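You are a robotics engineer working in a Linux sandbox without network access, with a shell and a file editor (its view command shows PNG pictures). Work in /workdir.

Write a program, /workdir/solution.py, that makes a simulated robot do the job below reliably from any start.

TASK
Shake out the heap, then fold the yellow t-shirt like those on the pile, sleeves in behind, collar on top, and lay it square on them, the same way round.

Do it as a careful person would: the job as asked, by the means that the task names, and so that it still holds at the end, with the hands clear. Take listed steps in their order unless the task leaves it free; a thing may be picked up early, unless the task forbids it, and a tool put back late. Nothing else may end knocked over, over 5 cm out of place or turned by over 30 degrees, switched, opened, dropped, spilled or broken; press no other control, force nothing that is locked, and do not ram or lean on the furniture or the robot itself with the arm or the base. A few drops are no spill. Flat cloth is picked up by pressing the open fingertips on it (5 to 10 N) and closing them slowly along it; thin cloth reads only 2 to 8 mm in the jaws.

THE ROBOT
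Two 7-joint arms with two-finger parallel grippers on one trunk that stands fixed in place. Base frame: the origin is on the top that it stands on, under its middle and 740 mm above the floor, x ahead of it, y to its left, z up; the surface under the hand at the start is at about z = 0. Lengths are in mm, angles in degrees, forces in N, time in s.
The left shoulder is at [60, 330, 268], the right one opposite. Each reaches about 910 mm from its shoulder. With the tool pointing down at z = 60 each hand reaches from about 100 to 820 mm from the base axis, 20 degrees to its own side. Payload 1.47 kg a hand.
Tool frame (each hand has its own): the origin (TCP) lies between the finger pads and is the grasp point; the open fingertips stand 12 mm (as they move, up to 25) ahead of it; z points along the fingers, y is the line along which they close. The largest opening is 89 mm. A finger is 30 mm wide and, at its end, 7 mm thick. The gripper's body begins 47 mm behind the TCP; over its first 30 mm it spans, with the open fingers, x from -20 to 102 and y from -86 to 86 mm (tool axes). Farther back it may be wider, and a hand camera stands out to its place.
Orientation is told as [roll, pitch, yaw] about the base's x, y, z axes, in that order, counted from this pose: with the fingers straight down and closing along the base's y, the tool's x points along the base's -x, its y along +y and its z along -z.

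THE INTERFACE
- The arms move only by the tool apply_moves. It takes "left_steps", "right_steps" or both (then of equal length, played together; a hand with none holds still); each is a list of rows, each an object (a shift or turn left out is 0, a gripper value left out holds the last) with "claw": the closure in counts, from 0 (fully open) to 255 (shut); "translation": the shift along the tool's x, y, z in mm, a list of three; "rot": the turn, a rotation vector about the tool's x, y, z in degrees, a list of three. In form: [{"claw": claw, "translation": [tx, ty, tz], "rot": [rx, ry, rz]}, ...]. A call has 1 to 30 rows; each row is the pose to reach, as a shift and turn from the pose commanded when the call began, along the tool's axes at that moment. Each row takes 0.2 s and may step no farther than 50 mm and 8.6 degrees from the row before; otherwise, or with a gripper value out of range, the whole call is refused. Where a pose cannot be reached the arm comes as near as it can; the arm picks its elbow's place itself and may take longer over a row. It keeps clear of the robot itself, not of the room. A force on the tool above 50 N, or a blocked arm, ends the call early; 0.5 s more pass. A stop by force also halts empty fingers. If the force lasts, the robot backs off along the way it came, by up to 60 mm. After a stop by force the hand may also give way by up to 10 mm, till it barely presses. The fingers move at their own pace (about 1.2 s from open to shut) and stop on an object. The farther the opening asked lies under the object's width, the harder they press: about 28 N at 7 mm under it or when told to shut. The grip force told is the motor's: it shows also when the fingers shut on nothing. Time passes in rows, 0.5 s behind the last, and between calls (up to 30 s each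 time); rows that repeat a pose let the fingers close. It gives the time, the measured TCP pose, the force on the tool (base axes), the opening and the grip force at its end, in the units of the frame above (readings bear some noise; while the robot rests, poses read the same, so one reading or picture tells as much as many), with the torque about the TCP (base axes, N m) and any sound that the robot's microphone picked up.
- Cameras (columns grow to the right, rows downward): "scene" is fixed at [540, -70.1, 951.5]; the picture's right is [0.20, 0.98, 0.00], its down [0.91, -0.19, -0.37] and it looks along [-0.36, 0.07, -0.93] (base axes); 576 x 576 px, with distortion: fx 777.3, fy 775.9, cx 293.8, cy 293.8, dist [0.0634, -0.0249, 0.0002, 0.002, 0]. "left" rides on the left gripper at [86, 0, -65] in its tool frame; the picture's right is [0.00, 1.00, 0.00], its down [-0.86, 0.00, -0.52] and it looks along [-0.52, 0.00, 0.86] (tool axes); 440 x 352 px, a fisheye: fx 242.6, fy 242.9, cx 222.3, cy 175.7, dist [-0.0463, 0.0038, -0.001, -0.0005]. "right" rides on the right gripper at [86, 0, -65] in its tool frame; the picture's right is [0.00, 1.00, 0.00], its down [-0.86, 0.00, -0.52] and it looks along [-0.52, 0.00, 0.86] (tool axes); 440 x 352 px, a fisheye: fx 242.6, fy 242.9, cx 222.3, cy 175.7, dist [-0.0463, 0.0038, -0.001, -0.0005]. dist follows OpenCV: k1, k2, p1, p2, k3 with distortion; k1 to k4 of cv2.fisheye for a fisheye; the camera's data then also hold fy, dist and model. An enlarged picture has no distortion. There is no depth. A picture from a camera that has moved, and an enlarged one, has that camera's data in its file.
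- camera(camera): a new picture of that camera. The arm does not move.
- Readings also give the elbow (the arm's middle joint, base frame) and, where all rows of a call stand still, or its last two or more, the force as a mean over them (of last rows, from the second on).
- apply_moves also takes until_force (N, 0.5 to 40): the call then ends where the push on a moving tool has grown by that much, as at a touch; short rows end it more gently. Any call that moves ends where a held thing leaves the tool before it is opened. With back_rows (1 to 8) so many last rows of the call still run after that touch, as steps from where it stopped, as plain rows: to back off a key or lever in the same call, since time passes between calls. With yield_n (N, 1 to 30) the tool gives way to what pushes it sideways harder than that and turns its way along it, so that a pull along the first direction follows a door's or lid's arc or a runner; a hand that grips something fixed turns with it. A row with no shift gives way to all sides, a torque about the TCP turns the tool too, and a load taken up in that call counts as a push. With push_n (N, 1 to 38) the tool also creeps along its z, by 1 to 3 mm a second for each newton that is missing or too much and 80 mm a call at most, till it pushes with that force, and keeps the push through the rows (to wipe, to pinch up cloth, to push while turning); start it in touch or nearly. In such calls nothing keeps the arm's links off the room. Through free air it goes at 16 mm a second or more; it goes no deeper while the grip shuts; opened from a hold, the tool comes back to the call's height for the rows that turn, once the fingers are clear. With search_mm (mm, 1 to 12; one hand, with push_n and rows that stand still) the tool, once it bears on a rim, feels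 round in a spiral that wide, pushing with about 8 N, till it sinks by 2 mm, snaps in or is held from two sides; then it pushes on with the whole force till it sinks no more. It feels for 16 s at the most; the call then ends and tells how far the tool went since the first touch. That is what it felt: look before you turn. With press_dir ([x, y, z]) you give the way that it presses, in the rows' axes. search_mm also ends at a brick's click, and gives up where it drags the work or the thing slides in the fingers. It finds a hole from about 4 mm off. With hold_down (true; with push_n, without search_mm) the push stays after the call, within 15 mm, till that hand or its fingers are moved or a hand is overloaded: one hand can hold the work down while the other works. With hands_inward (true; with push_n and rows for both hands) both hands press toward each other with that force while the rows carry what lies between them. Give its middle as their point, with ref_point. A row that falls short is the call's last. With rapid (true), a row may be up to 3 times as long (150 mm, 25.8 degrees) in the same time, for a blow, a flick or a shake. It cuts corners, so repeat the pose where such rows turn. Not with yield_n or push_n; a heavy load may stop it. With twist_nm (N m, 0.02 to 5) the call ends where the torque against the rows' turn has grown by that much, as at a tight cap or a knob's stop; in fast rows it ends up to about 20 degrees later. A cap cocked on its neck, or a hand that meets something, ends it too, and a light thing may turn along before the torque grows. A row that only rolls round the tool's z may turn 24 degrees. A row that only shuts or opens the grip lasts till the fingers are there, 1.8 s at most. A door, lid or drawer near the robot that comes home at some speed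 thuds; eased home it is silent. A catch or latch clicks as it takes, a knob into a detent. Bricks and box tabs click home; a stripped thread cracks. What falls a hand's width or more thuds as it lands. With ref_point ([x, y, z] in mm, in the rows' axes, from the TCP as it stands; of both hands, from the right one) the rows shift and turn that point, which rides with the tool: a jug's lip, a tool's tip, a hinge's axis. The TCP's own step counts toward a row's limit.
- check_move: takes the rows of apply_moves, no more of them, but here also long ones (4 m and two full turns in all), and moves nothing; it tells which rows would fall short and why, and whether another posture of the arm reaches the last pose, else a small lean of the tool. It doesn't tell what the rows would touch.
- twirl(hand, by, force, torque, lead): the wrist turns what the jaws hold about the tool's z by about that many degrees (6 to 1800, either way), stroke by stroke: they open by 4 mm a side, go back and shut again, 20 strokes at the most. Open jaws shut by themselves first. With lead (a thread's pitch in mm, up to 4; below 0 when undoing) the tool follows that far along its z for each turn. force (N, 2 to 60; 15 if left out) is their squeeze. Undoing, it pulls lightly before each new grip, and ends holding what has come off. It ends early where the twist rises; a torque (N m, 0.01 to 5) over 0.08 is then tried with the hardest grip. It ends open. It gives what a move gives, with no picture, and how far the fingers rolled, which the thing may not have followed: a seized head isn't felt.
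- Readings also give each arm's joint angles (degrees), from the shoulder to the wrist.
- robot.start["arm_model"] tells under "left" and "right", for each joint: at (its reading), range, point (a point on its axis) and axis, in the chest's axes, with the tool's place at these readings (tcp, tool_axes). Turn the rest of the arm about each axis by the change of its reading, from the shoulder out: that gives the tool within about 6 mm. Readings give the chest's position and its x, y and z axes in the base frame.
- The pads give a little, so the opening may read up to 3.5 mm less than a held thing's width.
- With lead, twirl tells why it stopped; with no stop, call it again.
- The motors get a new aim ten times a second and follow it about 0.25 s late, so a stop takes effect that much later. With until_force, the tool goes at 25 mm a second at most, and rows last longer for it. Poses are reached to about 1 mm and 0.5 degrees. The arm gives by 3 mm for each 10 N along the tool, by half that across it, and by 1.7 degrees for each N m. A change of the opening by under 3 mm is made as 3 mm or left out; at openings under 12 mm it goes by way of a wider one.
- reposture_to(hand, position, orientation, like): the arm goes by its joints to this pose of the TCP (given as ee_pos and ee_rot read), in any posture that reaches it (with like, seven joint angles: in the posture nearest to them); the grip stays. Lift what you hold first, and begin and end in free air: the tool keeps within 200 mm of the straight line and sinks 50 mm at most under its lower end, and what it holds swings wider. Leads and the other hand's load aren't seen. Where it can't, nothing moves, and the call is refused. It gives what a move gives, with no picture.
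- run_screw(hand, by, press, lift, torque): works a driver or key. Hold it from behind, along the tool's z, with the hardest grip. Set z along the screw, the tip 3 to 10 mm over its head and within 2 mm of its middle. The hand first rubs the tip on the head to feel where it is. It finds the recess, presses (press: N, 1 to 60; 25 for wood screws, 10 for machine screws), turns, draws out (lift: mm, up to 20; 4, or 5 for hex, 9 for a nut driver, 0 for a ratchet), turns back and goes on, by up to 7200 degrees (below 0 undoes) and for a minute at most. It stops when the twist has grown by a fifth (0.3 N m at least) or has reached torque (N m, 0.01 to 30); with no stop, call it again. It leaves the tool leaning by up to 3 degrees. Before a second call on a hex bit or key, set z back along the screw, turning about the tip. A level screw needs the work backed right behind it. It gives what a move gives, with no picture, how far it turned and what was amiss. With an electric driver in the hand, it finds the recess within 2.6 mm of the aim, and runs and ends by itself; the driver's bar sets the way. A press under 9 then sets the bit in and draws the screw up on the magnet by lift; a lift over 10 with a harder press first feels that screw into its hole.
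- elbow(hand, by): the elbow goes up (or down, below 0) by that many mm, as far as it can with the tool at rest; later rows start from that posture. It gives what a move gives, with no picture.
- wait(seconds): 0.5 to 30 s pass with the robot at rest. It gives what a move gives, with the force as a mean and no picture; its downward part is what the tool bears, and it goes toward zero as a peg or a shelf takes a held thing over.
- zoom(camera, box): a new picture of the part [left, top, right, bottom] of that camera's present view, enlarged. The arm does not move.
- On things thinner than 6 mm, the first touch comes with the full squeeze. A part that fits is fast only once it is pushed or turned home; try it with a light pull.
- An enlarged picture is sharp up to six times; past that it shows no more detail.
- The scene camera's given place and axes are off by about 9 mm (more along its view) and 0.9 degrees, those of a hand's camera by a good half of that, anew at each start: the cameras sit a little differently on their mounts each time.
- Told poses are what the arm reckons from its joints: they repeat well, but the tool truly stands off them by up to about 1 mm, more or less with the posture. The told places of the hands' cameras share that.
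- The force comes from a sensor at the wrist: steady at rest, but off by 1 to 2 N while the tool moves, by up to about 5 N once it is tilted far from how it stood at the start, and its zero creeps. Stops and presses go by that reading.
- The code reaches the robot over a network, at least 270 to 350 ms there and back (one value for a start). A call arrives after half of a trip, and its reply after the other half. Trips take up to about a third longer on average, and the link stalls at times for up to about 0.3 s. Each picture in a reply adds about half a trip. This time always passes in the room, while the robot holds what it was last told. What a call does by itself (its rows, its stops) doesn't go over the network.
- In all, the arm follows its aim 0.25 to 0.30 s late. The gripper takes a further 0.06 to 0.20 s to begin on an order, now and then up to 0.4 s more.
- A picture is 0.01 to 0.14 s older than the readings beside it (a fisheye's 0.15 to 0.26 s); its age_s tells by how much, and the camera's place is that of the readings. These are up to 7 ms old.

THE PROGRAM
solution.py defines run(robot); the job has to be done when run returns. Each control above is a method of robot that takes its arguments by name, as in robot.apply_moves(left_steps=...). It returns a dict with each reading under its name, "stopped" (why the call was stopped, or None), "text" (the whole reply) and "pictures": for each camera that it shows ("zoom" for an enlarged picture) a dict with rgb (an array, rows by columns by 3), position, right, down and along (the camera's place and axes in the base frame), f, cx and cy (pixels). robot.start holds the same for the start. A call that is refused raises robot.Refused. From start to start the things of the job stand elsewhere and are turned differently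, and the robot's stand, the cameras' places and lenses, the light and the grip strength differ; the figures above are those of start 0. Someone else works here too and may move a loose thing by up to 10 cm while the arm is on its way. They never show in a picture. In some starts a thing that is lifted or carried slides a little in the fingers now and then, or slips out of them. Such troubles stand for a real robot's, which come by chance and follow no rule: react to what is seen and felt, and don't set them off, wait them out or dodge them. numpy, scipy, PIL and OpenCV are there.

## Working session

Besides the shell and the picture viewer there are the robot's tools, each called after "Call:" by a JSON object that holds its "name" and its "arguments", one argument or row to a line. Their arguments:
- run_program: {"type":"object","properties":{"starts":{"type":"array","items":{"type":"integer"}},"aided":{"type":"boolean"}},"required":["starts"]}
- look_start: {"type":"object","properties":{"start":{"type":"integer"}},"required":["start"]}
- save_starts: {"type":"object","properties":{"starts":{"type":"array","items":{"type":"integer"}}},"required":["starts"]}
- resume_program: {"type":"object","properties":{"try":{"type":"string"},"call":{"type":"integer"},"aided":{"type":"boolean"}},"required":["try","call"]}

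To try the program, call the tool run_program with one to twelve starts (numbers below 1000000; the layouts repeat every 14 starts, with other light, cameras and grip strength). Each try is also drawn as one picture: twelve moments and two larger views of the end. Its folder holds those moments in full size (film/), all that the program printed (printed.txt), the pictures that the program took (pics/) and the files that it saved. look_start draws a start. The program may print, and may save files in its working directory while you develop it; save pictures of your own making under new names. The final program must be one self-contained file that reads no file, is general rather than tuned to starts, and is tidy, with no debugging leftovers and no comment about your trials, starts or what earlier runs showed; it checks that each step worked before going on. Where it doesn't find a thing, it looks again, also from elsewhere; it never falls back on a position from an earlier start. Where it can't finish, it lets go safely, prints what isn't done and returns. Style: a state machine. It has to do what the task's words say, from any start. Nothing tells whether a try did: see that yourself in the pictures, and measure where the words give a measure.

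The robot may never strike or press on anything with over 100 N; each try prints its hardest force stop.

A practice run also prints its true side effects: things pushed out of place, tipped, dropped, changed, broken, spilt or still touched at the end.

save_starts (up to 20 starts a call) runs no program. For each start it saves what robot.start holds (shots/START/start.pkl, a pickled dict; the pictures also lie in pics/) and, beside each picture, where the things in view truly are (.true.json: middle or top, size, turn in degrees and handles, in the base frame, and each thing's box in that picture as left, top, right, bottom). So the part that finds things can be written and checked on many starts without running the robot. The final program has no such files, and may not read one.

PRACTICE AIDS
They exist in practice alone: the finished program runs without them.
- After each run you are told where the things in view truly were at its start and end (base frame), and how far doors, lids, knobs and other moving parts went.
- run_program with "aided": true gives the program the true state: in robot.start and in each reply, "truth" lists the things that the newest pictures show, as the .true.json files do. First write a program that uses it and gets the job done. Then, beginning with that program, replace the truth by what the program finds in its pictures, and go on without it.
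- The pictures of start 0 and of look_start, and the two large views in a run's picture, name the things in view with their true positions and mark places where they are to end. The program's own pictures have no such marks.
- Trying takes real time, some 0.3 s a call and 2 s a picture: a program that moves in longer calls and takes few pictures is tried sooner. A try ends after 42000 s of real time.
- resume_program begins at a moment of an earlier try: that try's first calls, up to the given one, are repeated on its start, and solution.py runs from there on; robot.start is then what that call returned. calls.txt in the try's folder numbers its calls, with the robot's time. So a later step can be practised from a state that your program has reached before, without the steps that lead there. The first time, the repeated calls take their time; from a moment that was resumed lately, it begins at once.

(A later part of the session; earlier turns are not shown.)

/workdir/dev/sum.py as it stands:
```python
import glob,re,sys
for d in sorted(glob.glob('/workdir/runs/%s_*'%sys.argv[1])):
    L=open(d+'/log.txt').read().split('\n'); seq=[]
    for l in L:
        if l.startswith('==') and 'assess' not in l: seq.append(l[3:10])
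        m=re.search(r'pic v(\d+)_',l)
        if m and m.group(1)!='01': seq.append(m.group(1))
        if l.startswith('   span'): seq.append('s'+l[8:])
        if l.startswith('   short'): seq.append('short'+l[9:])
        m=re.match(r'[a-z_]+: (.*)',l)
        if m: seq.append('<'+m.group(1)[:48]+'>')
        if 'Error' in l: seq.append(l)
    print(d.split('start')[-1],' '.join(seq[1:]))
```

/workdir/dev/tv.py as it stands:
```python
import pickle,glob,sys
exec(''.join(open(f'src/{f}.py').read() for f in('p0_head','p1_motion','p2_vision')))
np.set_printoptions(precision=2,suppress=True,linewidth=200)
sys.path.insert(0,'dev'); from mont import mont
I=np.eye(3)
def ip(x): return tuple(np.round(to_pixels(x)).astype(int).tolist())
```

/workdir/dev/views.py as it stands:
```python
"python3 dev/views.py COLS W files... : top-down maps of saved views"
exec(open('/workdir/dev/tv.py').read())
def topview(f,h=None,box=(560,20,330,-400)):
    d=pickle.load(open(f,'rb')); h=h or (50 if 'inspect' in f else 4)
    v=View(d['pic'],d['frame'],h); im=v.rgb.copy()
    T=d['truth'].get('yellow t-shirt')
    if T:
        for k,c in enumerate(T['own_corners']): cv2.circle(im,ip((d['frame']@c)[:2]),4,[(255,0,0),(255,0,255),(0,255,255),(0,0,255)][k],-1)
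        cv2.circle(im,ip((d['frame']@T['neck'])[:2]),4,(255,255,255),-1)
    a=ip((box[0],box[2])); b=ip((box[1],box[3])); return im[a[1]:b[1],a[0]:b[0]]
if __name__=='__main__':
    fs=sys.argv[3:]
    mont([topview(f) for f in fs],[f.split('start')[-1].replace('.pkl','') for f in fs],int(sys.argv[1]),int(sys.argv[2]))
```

Call:
{"name": "run_program", "arguments": {
  "starts": [210,224,203,217,204,207,197,198,199,201,206,209],
  "aided": true
}}

```text
start 210: the program ran to its end; ended at 436 s after 139 calls; force stops 0; side effects: none; picture: runs/035_start210/film.png
truly, at the start (base frame, mm): yellow t-shirt middle [383.0, -9.0, 30.0], its own corners (two of the hem, then the upper outer ends) [[449.0, 38.0, 2.0], [369.0, 18.0, 4.0], [325.0, 55.0, 1.0], [487.0, -23.0, 1.0]], the middle of its top edge [301.0, -69.0, 9.0], 18% lying open; folded red t-shirt middle [475.0, -272.0, 31.0], turned 140.0 degrees; folded grey t-shirt middle [479.0, -277.0, 10.0], turned 137.0 degrees; black thumb nut middle [671.0, -287.0, 7.0], turned 45.0 degrees; black thumb nut middle [713.0, -245.0, 7.0], turned 45.0 degrees
truly, at the end (base frame, mm): yellow t-shirt middle [260.0, 47.0, 30.0], its own corners (two of the hem, then the upper outer ends) [[318.0, 20.0, 7.0], [211.0, -35.0, 49.0], [301.0, 62.0, 29.0], [299.0, 95.0, 15.0]], the middle of its top edge [240.0, 180.0, 2.0], 19% lying open; black thumb nut middle [713.0, -245.0, 7.0], turned 45.0 degrees; black thumb nut middle [671.0, -287.0, 7.0], turned 45.0 degrees; folded red t-shirt middle [475.0, -272.0, 31.0], turned 140.0 degrees; folded grey t-shirt middle [479.0, -277.0, 10.0], turned 137.0 degrees; new element middle [831.0, -343.0, 19.0], turned 135.0 degrees
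truly, parts that move: spare sealer arm turns from 0 (shut) to 115 (open) degrees: 115 at the start, 115 to 115 on the way, 115 at the end

start 224: the program ran to its end; ended at 440 s after 143 calls; force stops 0; side effects: none; picture: runs/035_start224/film.png
truly, at the start (base frame, mm): yellow t-shirt middle [383.0, -9.0, 30.0], its own corners (two of the hem, then the upper outer ends) [[449.0, 38.0, 2.0], [369.0, 18.0, 4.0], [325.0, 55.0, 1.0], [487.0, -23.0, 1.0]], the middle of its top edge [301.0, -69.0, 9.0], 18% lying open; folded red t-shirt middle [475.0, -272.0, 31.0], turned 140.0 degrees; folded grey t-shirt middle [479.0, -277.0, 10.0], turned 137.0 degrees; black thumb nut middle [671.0, -287.0, 7.0], turned 45.0 degrees; black thumb nut middle [713.0, -245.0, 7.0], turned 45.0 degrees; spare sealer middle [704.0, -470.0, 56.0], turned 135.0 degrees; jaw cover middle [769.0, -405.0, 21.0], turned 135.0 degrees; burnt element middle [800.0, -374.0, 19.0], turned 135.0 degrees; scrap tray middle [612.0, -533.0, 13.0], turned 135.0 degrees; strip rest middle [800.0, -374.0, 8.0], turned 135.0 degrees; new element middle [831.0, -343.0, 19.0], turned 135.0 degrees
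truly, at the end (base frame, mm): yellow t-shirt middle [234.0, -31.0, 11.0], its own corners (two of the hem, then the upper outer ends) [[387.0, -136.0, 2.0], [364.0, -214.0, 8.0], [397.0, 76.0, 6.0], [125.0, 165.0, 2.0]], the middle of its top edge [114.0, 116.0, 2.0], 47% lying open; black thumb nut middle [713.0, -245.0, 7.0], turned 45.0 degrees; black thumb nut middle [671.0, -287.0, 7.0], turned 45.0 degrees; folded red t-shirt middle [475.0, -272.0, 31.0], turned 140.0 degrees; folded grey t-shirt middle [479.0, -277.0, 10.0], turned 137.0 degrees; new element middle [831.0, -343.0, 19.0], turned 135.0 degrees
truly, parts that move: spare sealer arm turns from 0 (shut) to 115 (open) degrees: 115 at the start, 115 to 115 on the way, 115 at the end

start 203: the program ran to its end; ended at 459 s after 139 calls; force stops 0; side effects: none; picture: runs/035_start203/film.png
truly, at the start (base frame, mm): yellow t-shirt middle [311.0, -318.0, 30.0], its own corners (two of the hem, then the upper outer ends) [[392.0, -326.0, 2.0], [318.0, -288.0, 4.0], [309.0, -232.0, 1.0], [381.0, -397.0, 1.0]], the middle of its top edge [210.0, -311.0, 9.0], 18% lying open; folded red t-shirt middle [172.0, -569.0, 31.0], turned 98.0 degrees; black thumb nut middle [382.0, -727.0, 7.0], turned 0.0 degrees; folded grey t-shirt middle [172.0, -578.0, 10.0], turned 95.0 degrees; black thumb nut middle [322.0, -727.0, 7.0], turned 0.0 degrees
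truly, at the end (base frame, mm): yellow t-shirt middle [185.0, -573.0, 54.0], its own corners (two of the hem, then the upper outer ends) [[103.0, -633.0, 47.0], [69.0, -542.0, 44.0], [133.0, -536.0, 69.0], [165.0, -661.0, 50.0]], the middle of its top edge [55.0, -598.0, 42.0], 27% lying open; folded red t-shirt middle [172.0, -569.0, 31.0], turned 98.0 degrees; white sample pot middle [387.0, 445.0, 20.0], turned 90.0 degrees; folded grey t-shirt middle [172.0, -578.0, 10.0], turned 95.0 degrees; red sample pot middle [302.0, 445.0, 20.0], turned 90.0 degrees; green sample pot middle [302.0, 535.0, 20.0], turned 90.0 degrees; black thumb nut middle [322.0, -727.0, 7.0], turned 0.0 degrees; black thumb nut middle [382.0, -727.0, 7.0], turned 0.0 degrees; orange sample pot middle [382.0, 625.0, 20.0], turned 90.0 degrees

start 217: the program ran to its end; ended at 388 s after 118 calls; force stops 0; side effects: none; picture: runs/035_start217/film.png
truly, at the start (base frame, mm): yellow t-shirt middle [311.0, -318.0, 30.0], its own corners (two of the hem, then the upper outer ends) [[392.0, -326.0, 2.0], [318.0, -288.0, 4.0], [309.0, -232.0, 1.0], [381.0, -397.0, 1.0]], the middle of its top edge [210.0, -311.0, 9.0], 18% lying open; folded red t-shirt middle [172.0, -569.0, 31.0], turned 98.0 degrees; folded grey t-shirt middle [172.0, -578.0, 10.0], turned 95.0 degrees; black thumb nut middle [382.0, -727.0, 7.0], turned 0.0 degrees; black thumb nut middle [322.0, -727.0, 7.0], turned 0.0 degrees
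truly, at the end (base frame, mm): yellow t-shirt middle [175.0, -571.0, 54.0], its own corners (two of the hem, then the upper outer ends) [[88.0, -653.0, 46.0], [62.0, -533.0, 48.0], [119.0, -538.0, 66.0], [165.0, -655.0, 50.0]], the middle of its top edge [48.0, -582.0, 34.0], 29% lying open; folded red t-shirt middle [172.0, -569.0, 31.0], turned 98.0 degrees; white sample pot middle [387.0, 445.0, 20.0], turned 90.0 degrees; folded grey t-shirt middle [172.0, -578.0, 10.0], turned 95.0 degrees; red sample pot middle [302.0, 445.0, 20.0], turned 90.0 degrees; green sample pot middle [302.0, 535.0, 20.0], turned 90.0 degrees; black thumb nut middle [322.0, -727.0, 7.0], turned 0.0 degrees; black thumb nut middle [382.0, -727.0, 7.0], turned 0.0 degrees; orange sample pot middle [382.0, 625.0, 20.0], turned 90.0 degrees
truly, parts that move: spare sealer arm turns from 0 (shut) to 115 (open) degrees: 115 at the start, 115 to 115 on the way, 115 at the end

start 204: the program ran to its end; ended at 408 s after 125 calls; force stops 0; side effects: none; picture: runs/035_start204/film.png
truly, at the start (base frame, mm): yellow t-shirt middle [269.0, -308.0, 30.0], its own corners (two of the hem, then the upper outer ends) [[341.0, -344.0, 2.0], [286.0, -282.0, 4.0], [298.0, -227.0, 1.0], [305.0, -407.0, 1.0]], the middle of its top edge [177.0, -263.0, 9.0], 18% lying open; folded red t-shirt middle [198.0, -584.0, 31.0], turned 89.0 degrees; folded grey t-shirt middle [201.0, -586.0, 10.0], turned 86.0 degrees; black thumb nut middle [382.0, -727.0, 7.0], turned 0.0 degrees; black thumb nut middle [322.0, -727.0, 7.0], turned 0.0 degrees
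truly, at the end (base frame, mm): yellow t-shirt middle [206.0, -583.0, 54.0], its own corners (two of the hem, then the upper outer ends) [[94.0, -658.0, 60.0], [93.0, -534.0, 50.0], [153.0, -553.0, 63.0], [225.0, -646.0, 50.0]], the middle of its top edge [83.0, -595.0, 43.0], 28% lying open; folded red t-shirt middle [198.0, -584.0, 31.0], turned 89.0 degrees; white sample pot middle [387.0, 445.0, 20.0], turned 90.0 degrees; folded grey t-shirt middle [201.0, -586.0, 10.0], turned 86.0 degrees; red sample pot middle [302.0, 445.0, 20.0], turned 90.0 degrees; black thumb nut middle [322.0, -727.0, 7.0], turned 0.0 degrees; green sample pot middle [302.0, 535.0, 20.0], turned 90.0 degrees; black thumb nut middle [382.0, -727.0, 7.0], turned 0.0 degrees; orange sample pot middle [382.0, 625.0, 20.0], turned 90.0 degrees; spare sealer middle [217.0, -880.0, 56.0], turned 90.0 degrees

start 207: the program ran to its end; ended at 433 s after 131 calls; force stops 0; side effects: none; picture: runs/035_start207/film.png
truly, at the start (base frame, mm): yellow t-shirt middle [303.0, -295.0, 30.0], its own corners (two of the hem, then the upper outer ends) [[384.0, -302.0, 2.0], [310.0, -265.0, 4.0], [300.0, -209.0, 1.0], [374.0, -373.0, 1.0]], the middle of its top edge [202.0, -289.0, 9.0], 18% lying open; folded red t-shirt middle [216.0, -575.0, 31.0], turned 94.0 degrees; folded grey t-shirt middle [216.0, -581.0, 10.0], turned 92.0 degrees; black thumb nut middle [322.0, -727.0, 7.0], turned 0.0 degrees; black thumb nut middle [382.0, -727.0, 7.0], turned 0.0 degrees
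truly, at the end (base frame, mm): yellow t-shirt middle [167.0, -13.0, 15.0], its own corners (two of the hem, then the upper outer ends) [[170.0, -80.0, 8.0], [153.0, -256.0, 5.0], [308.0, -160.0, 4.0], [177.0, 243.0, 1.0]], the middle of its top edge [232.0, 113.0, 2.0], 45% lying open; folded red t-shirt middle [216.0, -575.0, 31.0], turned 94.0 degrees; folded grey t-shirt middle [216.0, -581.0, 10.0], turned 92.0 degrees
truly, parts that move: spare sealer arm turns from 0 (shut) to 115 (open) degrees: 115 at the start, 115 to 115 on the way, 115 at the end

start 197: the program ran to its end; ended at 315 s after 96 calls; force stops 0; side effects: none; picture: runs/035_start197/film.png
truly, at the start (base frame, mm): yellow t-shirt middle [369.0, -226.0, 30.0], its own corners (two of the hem, then the upper outer ends) [[445.0, -251.0, 2.0], [382.0, -198.0, 4.0], [386.0, -141.0, 1.0], [418.0, -319.0, 1.0]], the middle of its top edge [271.0, -195.0, 9.0], 18% lying open; black thumb nut middle [432.0, -627.0, 7.0], turned 0.0 degrees; black thumb nut middle [372.0, -627.0, 7.0], turned 0.0 degrees; folded red t-shirt middle [256.0, -484.0, 31.0], turned 87.0 degrees; folded grey t-shirt middle [259.0, -485.0, 10.0], turned 84.0 degrees; new element middle [446.0, -780.0, 19.0], turned 90.0 degrees; burnt element middle [402.0, -780.0, 19.0], turned 90.0 degrees; jaw cover middle [358.0, -780.0, 21.0], turned 90.0 degrees; strip rest middle [402.0, -780.0, 8.0], turned 90.0 degrees; spare sealer middle [267.0, -780.0, 56.0], turned 90.0 degrees
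truly, at the end (base frame, mm): yellow t-shirt middle [264.0, -491.0, 54.0], its own corners (two of the hem, then the upper outer ends) [[159.0, -533.0, 49.0], [154.0, -430.0, 54.0], [218.0, -452.0, 66.0], [265.0, -540.0, 50.0]], the middle of its top edge [138.0, -494.0, 41.0], 29% lying open; folded red t-shirt middle [256.0, -484.0, 31.0], turned 87.0 degrees; folded grey t-shirt middle [259.0, -485.0, 10.0], turned 84.0 degrees; white sample pot middle [437.0, 545.0, 20.0], turned 90.0 degrees; black thumb nut middle [372.0, -627.0, 7.0], turned 0.0 degrees; red sample pot middle [352.0, 545.0, 20.0], turned 90.0 degrees; black thumb nut middle [432.0, -627.0, 7.0], turned 0.0 degrees; spare sealer middle [267.0, -780.0, 56.0], turned 90.0 degrees

start 198: the program ran to its end; ended at 313 s after 98 calls; force stops 0; side effects: none; picture: runs/035_start198/film.png
truly, at the start (base frame, mm): yellow t-shirt middle [387.0, -166.0, 30.0], its own corners (two of the hem, then the upper outer ends) [[466.0, -177.0, 2.0], [395.0, -136.0, 4.0], [389.0, -79.0, 1.0], [452.0, -248.0, 1.0]], the middle of its top edge [285.0, -152.0, 9.0], 18% lying open; folded red t-shirt middle [281.0, -434.0, 31.0], turned 89.0 degrees; folded grey t-shirt middle [284.0, -436.0, 10.0], turned 86.0 degrees; black thumb nut middle [372.0, -577.0, 7.0], turned 0.0 degrees; black thumb nut middle [432.0, -577.0, 7.0], turned 0.0 degrees; jaw cover middle [358.0, -730.0, 21.0], turned 90.0 degrees; burnt element middle [402.0, -730.0, 19.0], turned 90.0 degrees; new element middle [446.0, -730.0, 19.0], turned 90.0 degrees; strip rest middle [402.0, -730.0, 8.0], turned 90.0 degrees; spare sealer middle [267.0, -730.0, 56.0], turned 90.0 degrees
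truly, at the end (base frame, mm): yellow t-shirt middle [288.0, -431.0, 55.0], its own corners (two of the hem, then the upper outer ends) [[168.0, -501.0, 49.0], [189.0, -391.0, 49.0], [239.0, -363.0, 64.0], [258.0, -502.0, 50.0]], the middle of its top edge [159.0, -418.0, 40.0], 28% lying open; folded red t-shirt middle [281.0, -434.0, 31.0], turned 89.0 degrees; folded grey t-shirt middle [284.0, -436.0, 10.0], turned 86.0 degrees; black thumb nut middle [372.0, -577.0, 7.0], turned 0.0 degrees; black thumb nut middle [432.0, -577.0, 7.0], turned 0.0 degrees; white sample pot middle [437.0, 595.0, 20.0], turned 90.0 degrees; red sample pot middle [352.0, 595.0, 20.0], turned 90.0 degrees

start 199: the program ran to its end; ended at 499 s after 149 calls; force stops 0; side effects: none; picture: runs/035_start199/film.png
truly, at the start (base frame, mm): yellow t-shirt middle [359.0, -59.0, 30.0], its own corners (two of the hem, then the upper outer ends) [[440.0, -55.0, 2.0], [361.0, -28.0, 4.0], [345.0, 27.0, 1.0], [439.0, -127.0, 1.0]], the middle of its top edge [257.0, -65.0, 9.0], 18% lying open; folded red t-shirt middle [281.0, -333.0, 31.0], turned 89.0 degrees; folded grey t-shirt middle [284.0, -336.0, 10.0], turned 87.0 degrees; black thumb nut middle [372.0, -477.0, 7.0], turned 0.0 degrees; black thumb nut middle [432.0, -477.0, 7.0], turned 0.0 degrees
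truly, at the end (base frame, mm): yellow t-shirt middle [292.0, -335.0, 55.0], its own corners (two of the hem, then the upper outer ends) [[181.0, -383.0, 48.0], [193.0, -242.0, 43.0], [239.0, -286.0, 63.0], [302.0, -386.0, 50.0]], the middle of its top edge [170.0, -353.0, 45.0], 29% lying open; folded red t-shirt middle [281.0, -333.0, 31.0], turned 89.0 degrees; folded grey t-shirt middle [284.0, -336.0, 10.0], turned 87.0 degrees; black thumb nut middle [372.0, -477.0, 7.0], turned 0.0 degrees; black thumb nut middle [432.0, -477.0, 7.0], turned 0.0 degrees
truly, parts that move: spare sealer arm turns from 0 (shut) to 115 (open) degrees: 115 at the start, 115 to 115 on the way, 115 at the end

start 201: the program ran to its end; ended at 396 s after 116 calls; force stops 0; side effects: none; picture: runs/035_start201/film.png
truly, at the start (base frame, mm): yellow t-shirt middle [332.0, -160.0, 30.0], its own corners (two of the hem, then the upper outer ends) [[410.0, -177.0, 2.0], [342.0, -131.0, 4.0], [340.0, -74.0, 1.0], [391.0, -247.0, 1.0]], the middle of its top edge [231.0, -140.0, 9.0], 18% lying open; black thumb nut middle [432.0, -577.0, 7.0], turned 0.0 degrees; black thumb nut middle [372.0, -577.0, 7.0], turned 0.0 degrees; folded red t-shirt middle [279.0, -434.0, 31.0], turned 91.0 degrees; folded grey t-shirt middle [282.0, -438.0, 10.0], turned 89.0 degrees; new element middle [446.0, -730.0, 19.0], turned 90.0 degrees; burnt element middle [402.0, -730.0, 19.0], turned 90.0 degrees; jaw cover middle [358.0, -730.0, 21.0], turned 90.0 degrees; strip rest middle [402.0, -730.0, 8.0], turned 90.0 degrees; spare sealer middle [267.0, -730.0, 56.0], turned 90.0 degrees
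truly, at the end (base frame, mm): yellow t-shirt middle [285.0, -436.0, 54.0], its own corners (two of the hem, then the upper outer ends) [[185.0, -526.0, 46.0], [182.0, -382.0, 52.0], [234.0, -373.0, 69.0], [278.0, -501.0, 50.0]], the middle of its top edge [158.0, -442.0, 38.0], 30% lying open; folded red t-shirt middle [279.0, -434.0, 31.0], turned 91.0 degrees; folded grey t-shirt middle [282.0, -438.0, 10.0], turned 89.0 degrees; black thumb nut middle [372.0, -577.0, 7.0], turned 0.0 degrees; black thumb nut middle [432.0, -577.0, 7.0], turned 0.0 degrees; white sample pot middle [437.0, 595.0, 20.0], turned 90.0 degrees; red sample pot middle [352.0, 595.0, 20.0], turned 90.0 degrees

start 206: the program ran to its end; ended at 315 s after 98 calls; force stops 0; side effects: none; picture: runs/035_start206/film.png
truly, at the start (base frame, mm): yellow t-shirt middle [344.0, -24.0, 30.0], its own corners (two of the hem, then the upper outer ends) [[425.0, -24.0, 2.0], [348.0, 7.0, 4.0], [335.0, 62.0, 1.0], [420.0, -97.0, 1.0]], the middle of its top edge [242.0, -25.0, 9.0], 18% lying open; folded red t-shirt middle [296.0, -334.0, 31.0], turned 89.0 degrees; folded grey t-shirt middle [298.0, -336.0, 10.0], turned 86.0 degrees; black thumb nut middle [372.0, -477.0, 7.0], turned 0.0 degrees; black thumb nut middle [432.0, -477.0, 7.0], turned 0.0 degrees; jaw cover middle [358.0, -630.0, 21.0], turned 90.0 degrees
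truly, at the end (base frame, mm): yellow t-shirt middle [311.0, -328.0, 54.0], its own corners (two of the hem, then the upper outer ends) [[185.0, -398.0, 46.0], [208.0, -295.0, 54.0], [258.0, -267.0, 72.0], [333.0, -380.0, 50.0]], the middle of its top edge [180.0, -335.0, 43.0], 29% lying open; folded red t-shirt middle [296.0, -334.0, 31.0], turned 89.0 degrees; folded grey t-shirt middle [298.0, -336.0, 10.0], turned 86.0 degrees; black thumb nut middle [372.0, -477.0, 7.0], turned 0.0 degrees; black thumb nut middle [432.0, -477.0, 7.0], turned 0.0 degrees
truly, parts that move: spare sealer arm turns from 0 (shut) to 115 (open) degrees: 115 at the start, 115 to 115 on the way, 115 at the end

start 209: the program ran to its end; ended at 361 s after 112 calls; force stops 0; side effects: none; picture: runs/035_start209/film.png
truly, at the start (base frame, mm): yellow t-shirt middle [329.0, -149.0, 30.0], its own corners (two of the hem, then the upper outer ends) [[399.0, -189.0, 2.0], [348.0, -125.0, 4.0], [363.0, -70.0, 1.0], [360.0, -250.0, 1.0]], the middle of its top edge [240.0, -100.0, 9.0], 18% lying open; folded red t-shirt middle [278.0, -428.0, 31.0], turned 97.0 degrees; folded grey t-shirt middle [278.0, -436.0, 10.0], turned 95.0 degrees; black thumb nut middle [372.0, -577.0, 7.0], turned 0.0 degrees; black thumb nut middle [432.0, -577.0, 7.0], turned 0.0 degrees; jaw cover middle [358.0, -730.0, 21.0], turned 90.0 degrees; burnt element middle [402.0, -730.0, 19.0], turned 90.0 degrees; new element middle [446.0, -730.0, 19.0], turned 90.0 degrees; spare sealer middle [267.0, -730.0, 56.0], turned 90.0 degrees; strip rest middle [402.0, -730.0, 8.0], turned 90.0 degrees
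truly, at the end (base frame, mm): yellow t-shirt middle [260.0, 52.0, 8.0], its own corners (two of the hem, then the upper outer ends) [[480.0, -28.0, 10.0], [409.0, 180.0, 3.0], [323.0, 143.0, 11.0], [184.0, -205.0, 19.0]], the middle of its top edge [314.0, 7.0, 2.0], 53% lying open; folded red t-shirt middle [277.0, -430.0, 31.0], turned 96.0 degrees; black thumb nut middle [432.0, -577.0, 7.0], turned 0.0 degrees; folded grey t-shirt middle [276.0, -438.0, 10.0], turned 94.0 degrees; black thumb nut middle [372.0, -577.0, 7.0], turned 0.0 degrees
truly, parts that move: spare sealer arm turns from 0 (shut) to 115 (open) degrees: 115 at the start, 115 to 115 on the way, 115 at the end
```

```bash
cd /workdir; python3 dev/sum.py 035 | sed 's/\[\[.*\]\]//' | cut -c1-520; python3 dev/res.py runs/035_*
```

```text
197 02 spread 03 shake_o s435 04 take_ed shake_o s366 05 take_ed shake_o s311 take_sl 06 lay_and s403 07 turn_ov lay_and s407 08 fold_fa 09 fold_in 10 carry 11 12 short40  pat inspect 13
198 02 spread 03 shake_o s336 04 take_ed shake_o s320 take_sl 05 lay_and s400 06 turn_ov lay_and s407 07 turn_ov lay_and s400 08 fold_fa 09 fold_in 10 carry 11 12 short40  pat inspect 13
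199 02 spread 03 shake_o s333 04 take_ed shake_o s305 05 turn_ov lay_and s391 06 turn_ov <the cloth is out of reach> let_go 07 turn_ov <the cloth is out of reach> let_go 08 turn_ov <the cloth is out of reach> let_go 09 spread 10 shake_o s417 11 take_ed shake_o s315 12 take_ed shake_o s302 take_sl 13 lay_and s392 14 turn_ov lay_and s402 15 turn_ov lay_and s410 16 fold_fa 17 fold_in 18 carry 19 20 short40  pat inspect 21
201 02 spread 03 shake_o s339 04 take_ed shake_o s328 05 take_ed shake_o s345 06 take_ed shake_o s316 take_sl 07 lay_and s385 08 turn_ov lay_and s349 09 turn_ov lay_and s403 10 fold_fa 11 fold_in 12 carry 13 14 short40  pat inspect 15
203 02 spread 03 shake_o s325 04 take_ed shake_o s516 05 take_ed shake_o s218 06 take_ed shake_o s301 07 take_ed shake_o s362 08 take_ed shake_o s324 take_sl 09 lay_and s387 10 turn_ov lay_and s396 11 turn_ov lay_and s399 12 fold_fa 13 fold_in 14 carry 15 16 short80  pat inspect 17
204 02 spread 03 shake_o s453 04 take_ed shake_o s361 05 take_ed shake_o s311 take_sl 06 07 lay_and s412 08 turn_ov lay_and s396 09 fold_fa 10 turn_ov lay_and s330 11 turn_ov lay_and s405 12 fold_fa 13 fold_in 14 carry 15 16 short50  pat inspect 17
206 02 spread 03 shake_o s370 04 take_ed shake_o s329 take_sl 05 lay_and s386 06 turn_ov lay_and s404 07 turn_ov lay_and s408 08 fold_fa 09 fold_in 10 carry 11 12 short40  pat inspect 13
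207 02 spread 03 shake_o s331 04 take_ed shake_o s327 take_sl 05 lay_and s400 06 turn_ov lay_and s392 07 turn_ov lay_and s400 08 fold_fa 09 turn_ov lay_and <stopped in row 11 (left hand): the held thing le> let_go 10 spread 11 shake_o s462 12 take_ed shake_o s317 take_sl 13 14 15 lay_and s385 16 take_ed shake_o s454 17
209 02 spread 03 shake_o s338 04 take_ed shake_o s325 take_sl 05 lay_and s396 06 turn_ov lay_and s399 07 turn_ov lay_and s402 08 fold_fa 09 fold_in 10 carry 11 12 short40  pat inspect 13 spread 14 shake_o s350 15
210 02 spread 03 shake_o s350 04 take_ed shake_o s321 05 take_ed shake_o s365 06 take_ed shake_o s320 07 take_ed shake_o s368 08 take_ed shake_o s314 09 take_ed shake_o s374 10 take_ed shake_o s306 take_sl 11 12 13 14 15 16 lay_and s393 17 turn_ov lay_and s409 18 turn_ov lay_and <the left hand holds no cloth> let_go 19
217 02 spread 03 shake_o s443 04 take_ed shake_o s370 05 take_ed shake_o s322 take_sl 06 lay_and s395 07 turn_ov lay_and s401 08 turn_ov lay_and s392 09 turn_ov lay_and s403 10 fold_fa 11 fold_in 12 carry 13 14 short50  pat inspect 15
224 02 spread 03 shake_o s355 04 take_ed shake_o s317 take_sl 05 06 07 08 09 10 lay_and s393 11 turn_ov <the cloth is out of reach> let_go 12 turn_ov lay_and s399 13 turn_ov lay_and s416 14 turn_ov lay_and s401 15 turn_ov lay_and s398 16 fold_fa 17 turn_ov <the cloth is out of reach> let_go 18 take_ed shake_o s431 19 take_ed shake_o s311 20 take_ed shake_o s417 21
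035_start197 size 243 213 rough 4 flare 6 fill 0.92 print 1699 edges fold 5 collar 0 sides 9 5 ang -2.0 red 3 true box [0. 2.] [ -7. -10.] top 73 hemsep 103 neck [-16. 117.]
035_start198 size 253 204 rough 5 flare 0 fill 0.90 print 1757 edges fold 4 collar 10 sides 8 -6 ang 1.2 red 3 true box [9. 4.] [-6. 10.] top 76 hemsep 112 neck [ 14. 122.]
035_start199 size 240 225 rough 5 flare 15 fill 0.90 print 1771 edges fold 5 collar -4 sides 0 8 ang 0.0 red 3 true box [-4.  2.] [ -8. -20.] top 77 hemsep 142 neck [-22. 111.]
035_start201 size 244 226 rough 3 flare 14 fill 0.90 print 1746 edges fold 5 collar 3 sides 0 8 ang 0.9 red 3 true box [1. 5.] [4. 1.] top 75 hemsep 144 neck [ -6. 121.]
035_start203 size 247 203 rough 4 flare 2 fill 0.92 print 1676 edges fold -1 collar -1 sides 11 -5 ang -2.1 red 3 true box [12. -4.] [-13.  -5.] top 74 hemsep 97 neck [-12. 120.]
035_start204 size 244 210 rough 4 flare 12 fill 0.91 print 1665 edges fold 5 collar -2 sides 2 -7 ang 0.0 red 3 true box [2. 4.] [ -8. -13.] top 80 hemsep 124 neck [-13. 115.]
035_start206 size 246 213 rough 4 flare 1 fill 0.92 print 1796 edges fold 2 collar -2 sides 0 -5 ang 0.0 red 3 true box [1. 0.] [ -2. -14.] top 76 hemsep 106 neck [ -3. 116.]
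035_start209 size 250 232 rough 3 flare 17 fill 0.89 print 1732 edges fold 1 collar 3 sides -3 10 ang -3.0 red 227 true box [-12.   2.] [  3. -29.] top 75 hemsep 154 neck [ 10. 116.]
035_start217 size 247 219 rough 4 flare 6 fill 0.91 print 1676 edges fold 6 collar 2 sides -1 -4 ang 0.3 red 3 true box [ 1. 10.] [ 0. -2.] top 75 hemsep 123 neck [  4. 125.]
```

View /tmp/m0.png

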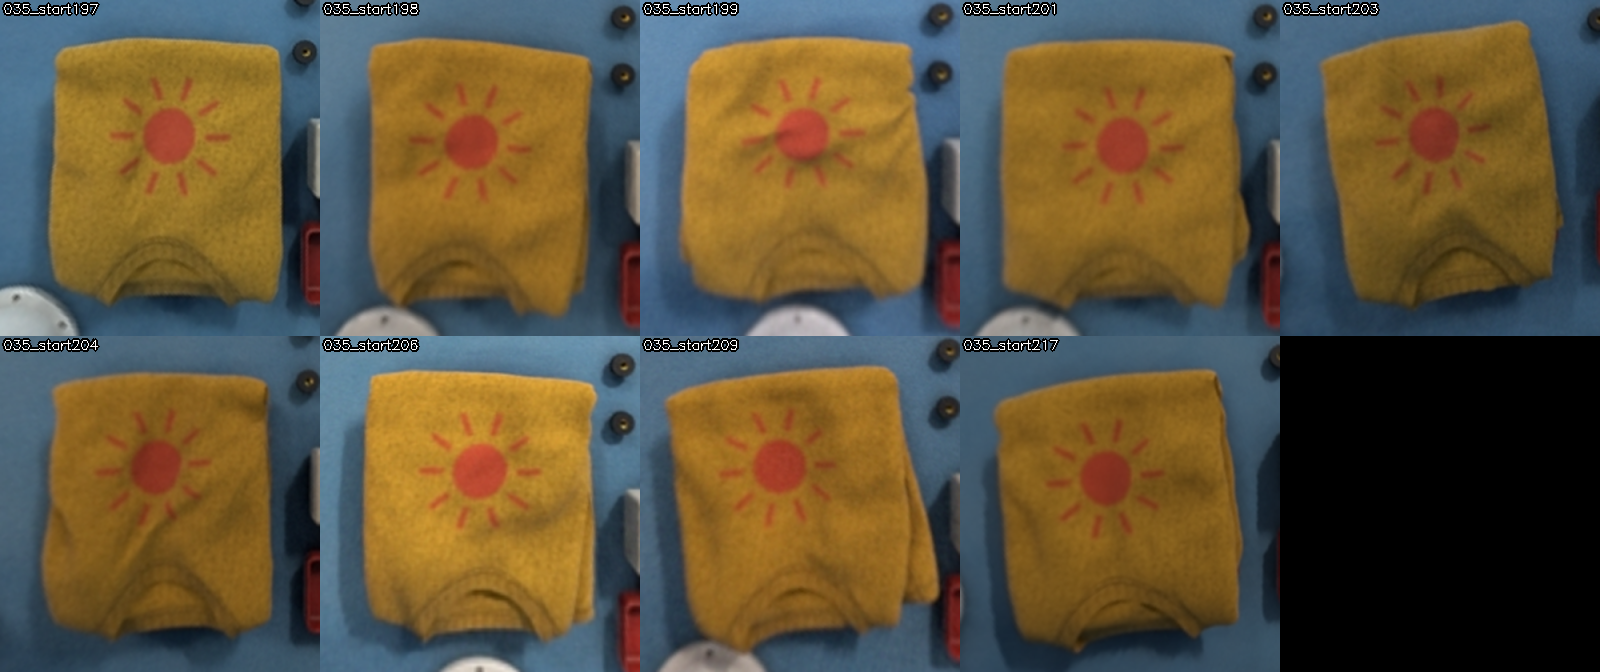

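```bash
cd /workdir && python3 dev/views.py 5 384 runs/035_start210/v{04,05,06,07,08,09,10,11,12,13,14,15,16,17,18,19}*.pkl; grep -vE "^ +(#|plan)" runs/035_start210/log.txt | cut -c1-190 | head -130
```

```text
start 210 None
== survey
   edge 403 mid -168 pile [ 145.2 -529.6] 217 246 [-1.  -0.1] {'left': array([ -0. ,   0.2,  -0.4,   1.8,   2.9, -14.9]), 'right': array([-0.1,  0.4,  0.3,  1. ,  2.4,  7. ])}
== assess
   shape 0 30001 [ 275.7 -291.2] [166.8 243.8] fill 0.74 print 0 [0.23, 0.31, 0.36, 0.37]
== spread
   grips {'l': ([333.0, -360.0], 241, 0)} 
   grips {'r': ([277.0, -213.0], 186, 0)} 
== shake_out
   span 350
   drag end [([120.0, 48.0], 106), ([120.0, -302.0], 106)]
== assess
   shape 1 123580 [ 236.1 -122.5] [375.5 421.1] fill 0.78 print 0 [0.25, 0.27, 0.29, 0.3]
== take_edge
   grips {'l': ([358.0, 74.0], 146, 0), 'r': ([382.0, -227.0], 50, 0)} 
== shake_out
   span 321
   drag end [([120.0, 33.0], 287), ([120.0, -287.0], 287)]
== assess
   shape 1 97123 [ 188.4 -175. ] [488.7 261.7] fill 0.76 print 0 [0.31, 0.33, 0.33, 0.36]
== take_edge
   grips {'l': ([275.0, -31.0], 74, 0), 'r': ([175.0, -375.0], 254, 0)} 
== shake_out
   span 365
   drag end [([120.0, 55.0], 287), ([120.0, -309.0], 287)]
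== assess
   shape 1 94453 [ 198.  -125.5] [483. 252.] fill 0.78 print 0 [0.24, 0.28, 0.3, 0.31]
== take_edge
   ?? best left own -12 (21,1) leg 0 L[290, 59, 110, -56, -2, 2] R[300, -278, 110, 0, 0, 182]
   ?? best left own -12 (21,1) leg 0 L[290, 59, 110, -56, -2, 2] R[300, -278, 110, -12, 0, 362]
   grips {'l': ([286.0, 36.0], 139, 0), 'r': ([294.0, -257.0], 226, 0)} 
== shake_out
   span 320
   drag end [([120.0, 33.0], 287), ([120.0, -287.0], 287)]
== assess
   shape 1 104783 [ 222.8 -165.1] [432.1 306.6] fill 0.79 print 1694 [0.25, 0.32, 0.32, 0.33]
== take_edge
   grips {'l': ([319.0, 11.0], 80, 0), 'r': ([258.0, -343.0], 260, 0)} 
== shake_out
   span 368
   drag end [([120.0, 57.0], 287), ([120.0, -311.0], 287)]
== assess
   shape 1 90297 [ 191.7 -118. ] [251.5 459.4] fill 0.78 print 0 [0.27, 0.31, 0.32, 0.32]
== take_edge
   ?? best left own -9 (21,1) leg 0 L[285, 55, 110, -56, 1, -1] R[280, -282, 110, 0, 0, 179]
   ?? best left own -9 (21,1) leg 0 L[285, 55, 110, -56, 1, -1] R[280, -282, 110, -12, 0, 359]
   grips {'l': ([280.0, 33.0], 136, 0), 'r': ([275.0, -259.0], 221, 0)} 
== shake_out
   span 314
   drag end [([120.0, 30.0], 287), ([120.0, -284.0], 287)]
== assess
   shape 1 115218 [ 231.5 -172.8] [431.1 340.2] fill 0.79 print 1707 [0.27, 0.3, 0.3, 0.32]
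== take_edge
   grips {'l': ([353.0, -13.0], 78, 0), 'r': ([276.0, -363.0], 258, 0)} 
== shake_out
   span 374
   drag end [([120.0, 60.0], 287), ([120.0, -314.0], 287)]
== assess
   shape 1 91724 [ 199.4 -136.8] [472.3 253.7] fill 0.77 print 0 [0.28, 0.31, 0.32, 0.32]
== take_edge
   grips {'l': ([302.0, 23.0], -3, 0), 'r': ([288.0, -268.0], 177, 0)} 
== shake_out
   span 306
   drag end [([180.0, 25.0], 328), ([180.0, -281.0], 328)]
== take_sleeve
   ?? best between -7 (23,15) leg 0 L[241, -234, 275, -24, -24, 218] R[190, -281, 140, -16, 0, 180]
   ?? best padded -9 (21,11) leg 0 L[236, -209, 308, -24, -24, 138] R[190, -281, 140, -16, 0, 180]
   ?? best between -7 (21,13) leg 0 L[231, -231, 275, -24, -24, 218] R[145, -281, 118, -24, 0, 180]
   ?? best padded -19 (21,11) leg 0 L[228, -207, 308, -24, -24, 138] R[145, -281, 118, -24, 0, 180]
   ?? best between 0 (21,14) leg 0 L[246, -259, 242, -8, -32, 117] R[110, -301, 100, -24, 0, 180]
   ?? best right miss 4 (0,0) leg 0 L[254, -297, 193, -32, -8, 237] R[110, -301, 100, -24, 0, 180]
   ?? best between -8 (22,18) leg 0 L[271, -367, 110, -9, -43, 259] R[90, -341, 90, -24, 0, 180]
   ?? best between -15 (21,18) leg 0 L[271, -367, 110, -3, -16, 79] R[90, -341, 90, -24, 0, 180]
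   ?? best right miss 0 (0,0) leg 0 L[315, -379, 110, 0, -32, 271] R[150, -391, 120, -16, 0, 180]
   ?? best right miss 0 (0,0) leg 0 L[315, -379, 110, 0, -32, 91] R[150, -391, 120, -16, 0, 180]
== lay_and_fold_near_side
   span 393
   drag end [([70.0, 28.0], 90), ([89.0, -364.0], 45)]
== assess
   shape 2 129222 [ 235.6 -137.7] [485.8 363.6] fill 0.73 print 0 [0.28, 0.3, 0.3, 0.3]
   cross w 247 279 len 483 hemskew 0.2 taper 4.5 rough 7/1/1 beyond 89 ang -2.6 near 60 collar 83 line 97 errs [-1, 4]
== turn_over
   grips {'l': ([327.0, 25.0], 177, 0), 'r': ([288.0, -361.0], 267, 0)} 
== lay_and_fold_near_side
   span 409
   drag end [([80.0, 37.0], 66), ([50.0, -373.0], 47)]
== assess
   shape 3 141862 [ 246.  -162.7] [505.  320.7] fill 0.88 print 1737 [0.27, 0.29, 0.34, 0.34]
   cross w 281 323 len 488 hemskew 0.1 taper 5.9 rough 5/1/1 beyond 6 ang -7.5 near 96 collar 149 line 97 errs [4, 2]
== turn_over
   grips {'l': ([395.0, -4.0], 173, 0), 'r': ([340.0, -398.0], 263, 0)} 
== lay_and_fold_near_side
lay_and_fold_near_side: the left hand holds no cloth
== let_go
== assess
   shape 0 34036 [ 241.  -150.6] [235.1 205.9] fill 0.70 print 0 [0.29, 0.33, 0.34, 0.36]
Not done: dev time limit.
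```

View /tmp/m0.png

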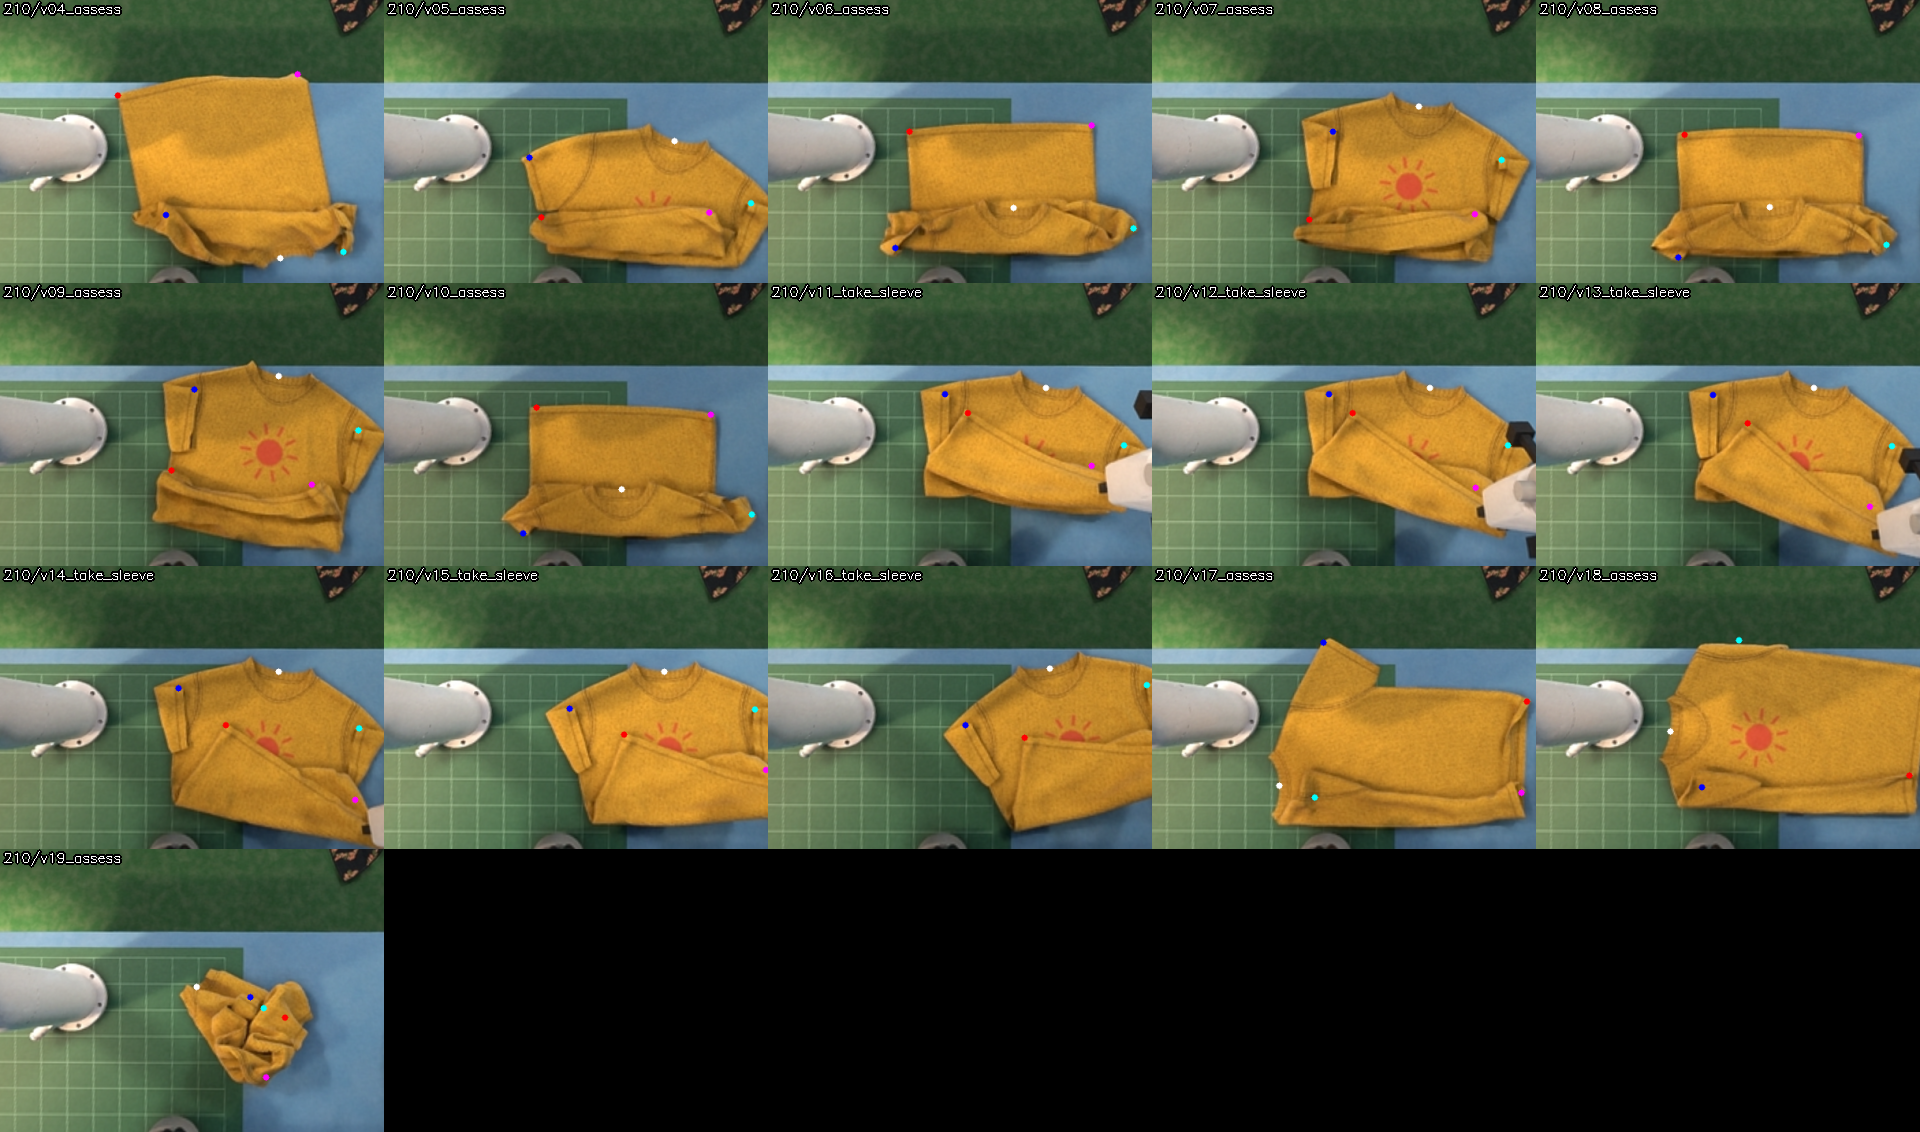

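```bash
cd /workdir && sed -i 's/box=(560,20,330,-400)/box=eval(__import__("os").environ.get("BOX","560,20,330,-400"))/' dev/views.py; BOX=480,0,250,-520 python3 dev/views.py 4 480 runs/035_start224/v{05,10,11,12,13,14,15,16,17,18,19,20}*.pkl; grep -vE "^ +(#|plan)" runs/035_start224/log.txt | cut -c1-170 | sed -n '/== lay_and/,$p' | grep -v "shape\|== assess" | head -64
```

```text
== lay_and_fold_near_side
   span 393
   drag end [([80.0, 31.0], 104), ([89.0, -362.0], 45)]
   cross w 236 259 len 480 hemskew 0.2 taper 3.2 rough 4/1/1 beyond 85 ang 0.1 near 57 collar inf line 97 errs [-1, 4]
== turn_over
   ?? best left own -2 (21,1) leg 0 L[299, 58, 110, -56, 0, 0] R[308, -351, 110, 0, 0, 90]
   ?? best left own -2 (21,1) leg 0 L[299, 58, 110, -56, 0, 0] R[308, -351, 110, 0, 0, 270]
   ?? best left own -2 (21,1) leg 0 L[299, 58, 110, -56, 0, 0] R[308, -351, 110, 0, 0, 90]
   ?? best left own -2 (21,1) leg 0 L[299, 58, 110, -56, 0, 0] R[308, -351, 110, 0, 0, 270]
turn_over: the cloth is out of reach
== let_go
   cross w 236 259 len 480 hemskew 0.1 taper 3.3 rough 5/1/1 beyond 84 ang -0.2 near 58 collar inf line 97 errs [-1, 4]
== turn_over
   ?? best left own 1 (21,1) leg 0 L[304, 55, 110, -48, 0, 0] R[307, -351, 110, 0, 0, 90]
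   ?? best left own 1 (21,1) leg 0 L[304, 55, 110, -48, 0, 0] R[307, -351, 110, 0, 0, 270]
   grips {'l': ([304.0, 34.0], 0, 0), 'r': ([286.0, -351.0], 270, 0)} 
== lay_and_fold_near_side
   span 399
   drag end [([100.0, 34.0], 97), ([50.0, -366.0], 46)]
   cross w 275 324 len 483 hemskew 0.7 taper 6.9 rough 3/1/2 beyond 9 ang -9.5 near 97 collar 152 line 97 errs [4, 2]
== turn_over
   grips {'l': ([395.0, -4.0], 170, 0), 'r': ([329.0, -393.0], 260, 0)} 
== lay_and_fold_near_side
   span 416
   drag end [([70.0, 42.0], 56), ([52.0, -374.0], 45)]
   cross w 290 289 len 479 hemskew 0.5 taper 0.1 rough 7/2/1 beyond 51 ang 0.6 near 78 collar 99 line 97 errs [1, 4]
== turn_over
   grips {'l': ([357.0, 22.0], 181, 0), 'r': ([344.0, -360.0], 271, 0)} 
== lay_and_fold_near_side
   span 401
   drag end [([80.0, 35.0], 71), ([50.0, -367.0], 47)]
   cross w 283 301 len 473 hemskew 0.6 taper 2.6 rough 3/2/1 beyond 22 ang -4.4 near 98 collar 144 line 97 errs [1, 4]
== turn_over
   grips {'l': ([396.0, -14.0], 176, 0), 'r': ([343.0, -382.0], 266, 0)} 
== lay_and_fold_near_side
   span 398
   drag end [([80.0, 33.0], 71), ([50.0, -365.0], 47)]
   cross w 270 295 len 482 hemskew 0.0 taper 3.5 rough 5/1/1 beyond 50 ang -3.1 near 78 collar 113 line 97 errs [0, 0]
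== fold_far_side
   grips {'l': ([394.0, -22.0], 177, 0), 'r': ([325.0, -373.0], 87, 0)} u 25
   cross w 212 238 len 479 hemskew 1.6 taper 3.7 rough 6/9/4 beyond 10 ang -1.8 near 79 collar 116 line 97 errs [0, 0]
== turn_over
   ?? best left own -24 (21,1) leg 0 L[273, 70, 110, 56, 0, 1] R[293, -371, 110, 0, 0, 91]
   ?? best left own -24 (21,1) leg 0 L[273, 70, 110, 56, 0, 1] R[293, -371, 110, 0, 0, 271]
   ?? best left own -24 (21,1) leg 0 L[273, 70, 110, 56, 0, 1] R[293, -371, 110, 0, 0, 91]
   ?? best left own -24 (21,1) leg 0 L[273, 70, 110, 56, 0, 1] R[293, -371, 110, 0, 0, 271]
turn_over: the cloth is out of reach
== let_go
   cross w 211 237 len 478 hemskew 1.5 taper 3.7 rough 6/9/4 beyond 10 ang -1.8 near 80 collar 115 line 97 errs [0, 0]
== take_edge
   ?? best left own -26 (21,1) leg 0 L[249, 81, 110, 56, -7, -7] R[286, -382, 110, 0, 0, 219]
   ?? best left own -26 (21,1) leg 0 L[249, 81, 110, 56, -7, -7] R[286, -382, 110, 0, 0, 39]
   grips {'l': ([278.0, 34.0], 125, 0), 'r': ([270.0, -363.0], 219, 0)} 
== shake_out
   span 431
   drag end [([120.0, 49.0], 245), ([120.0, -381.0], 245)]
== take_edge
   ?? best left mast 2 (18,1) leg 5 L[132, 93, 0, 15, 4, 15] R[296, 26, 0, -8, 27, 287]
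   ?? best left mast 2 (18,1) leg 5 L[132, 93, 0, 15, 4, 15] R[296, 26, 0, -2, 8, 107]
   grips {'l': ([261.0, -30.0], 42, 0), 'r': ([235.0, -319.0], 229, 0)} 
== shake_out
   span 311
   drag end [([120.0, 28.0], 288), ([120.0, -282.0], 288)]
== take_edge
```

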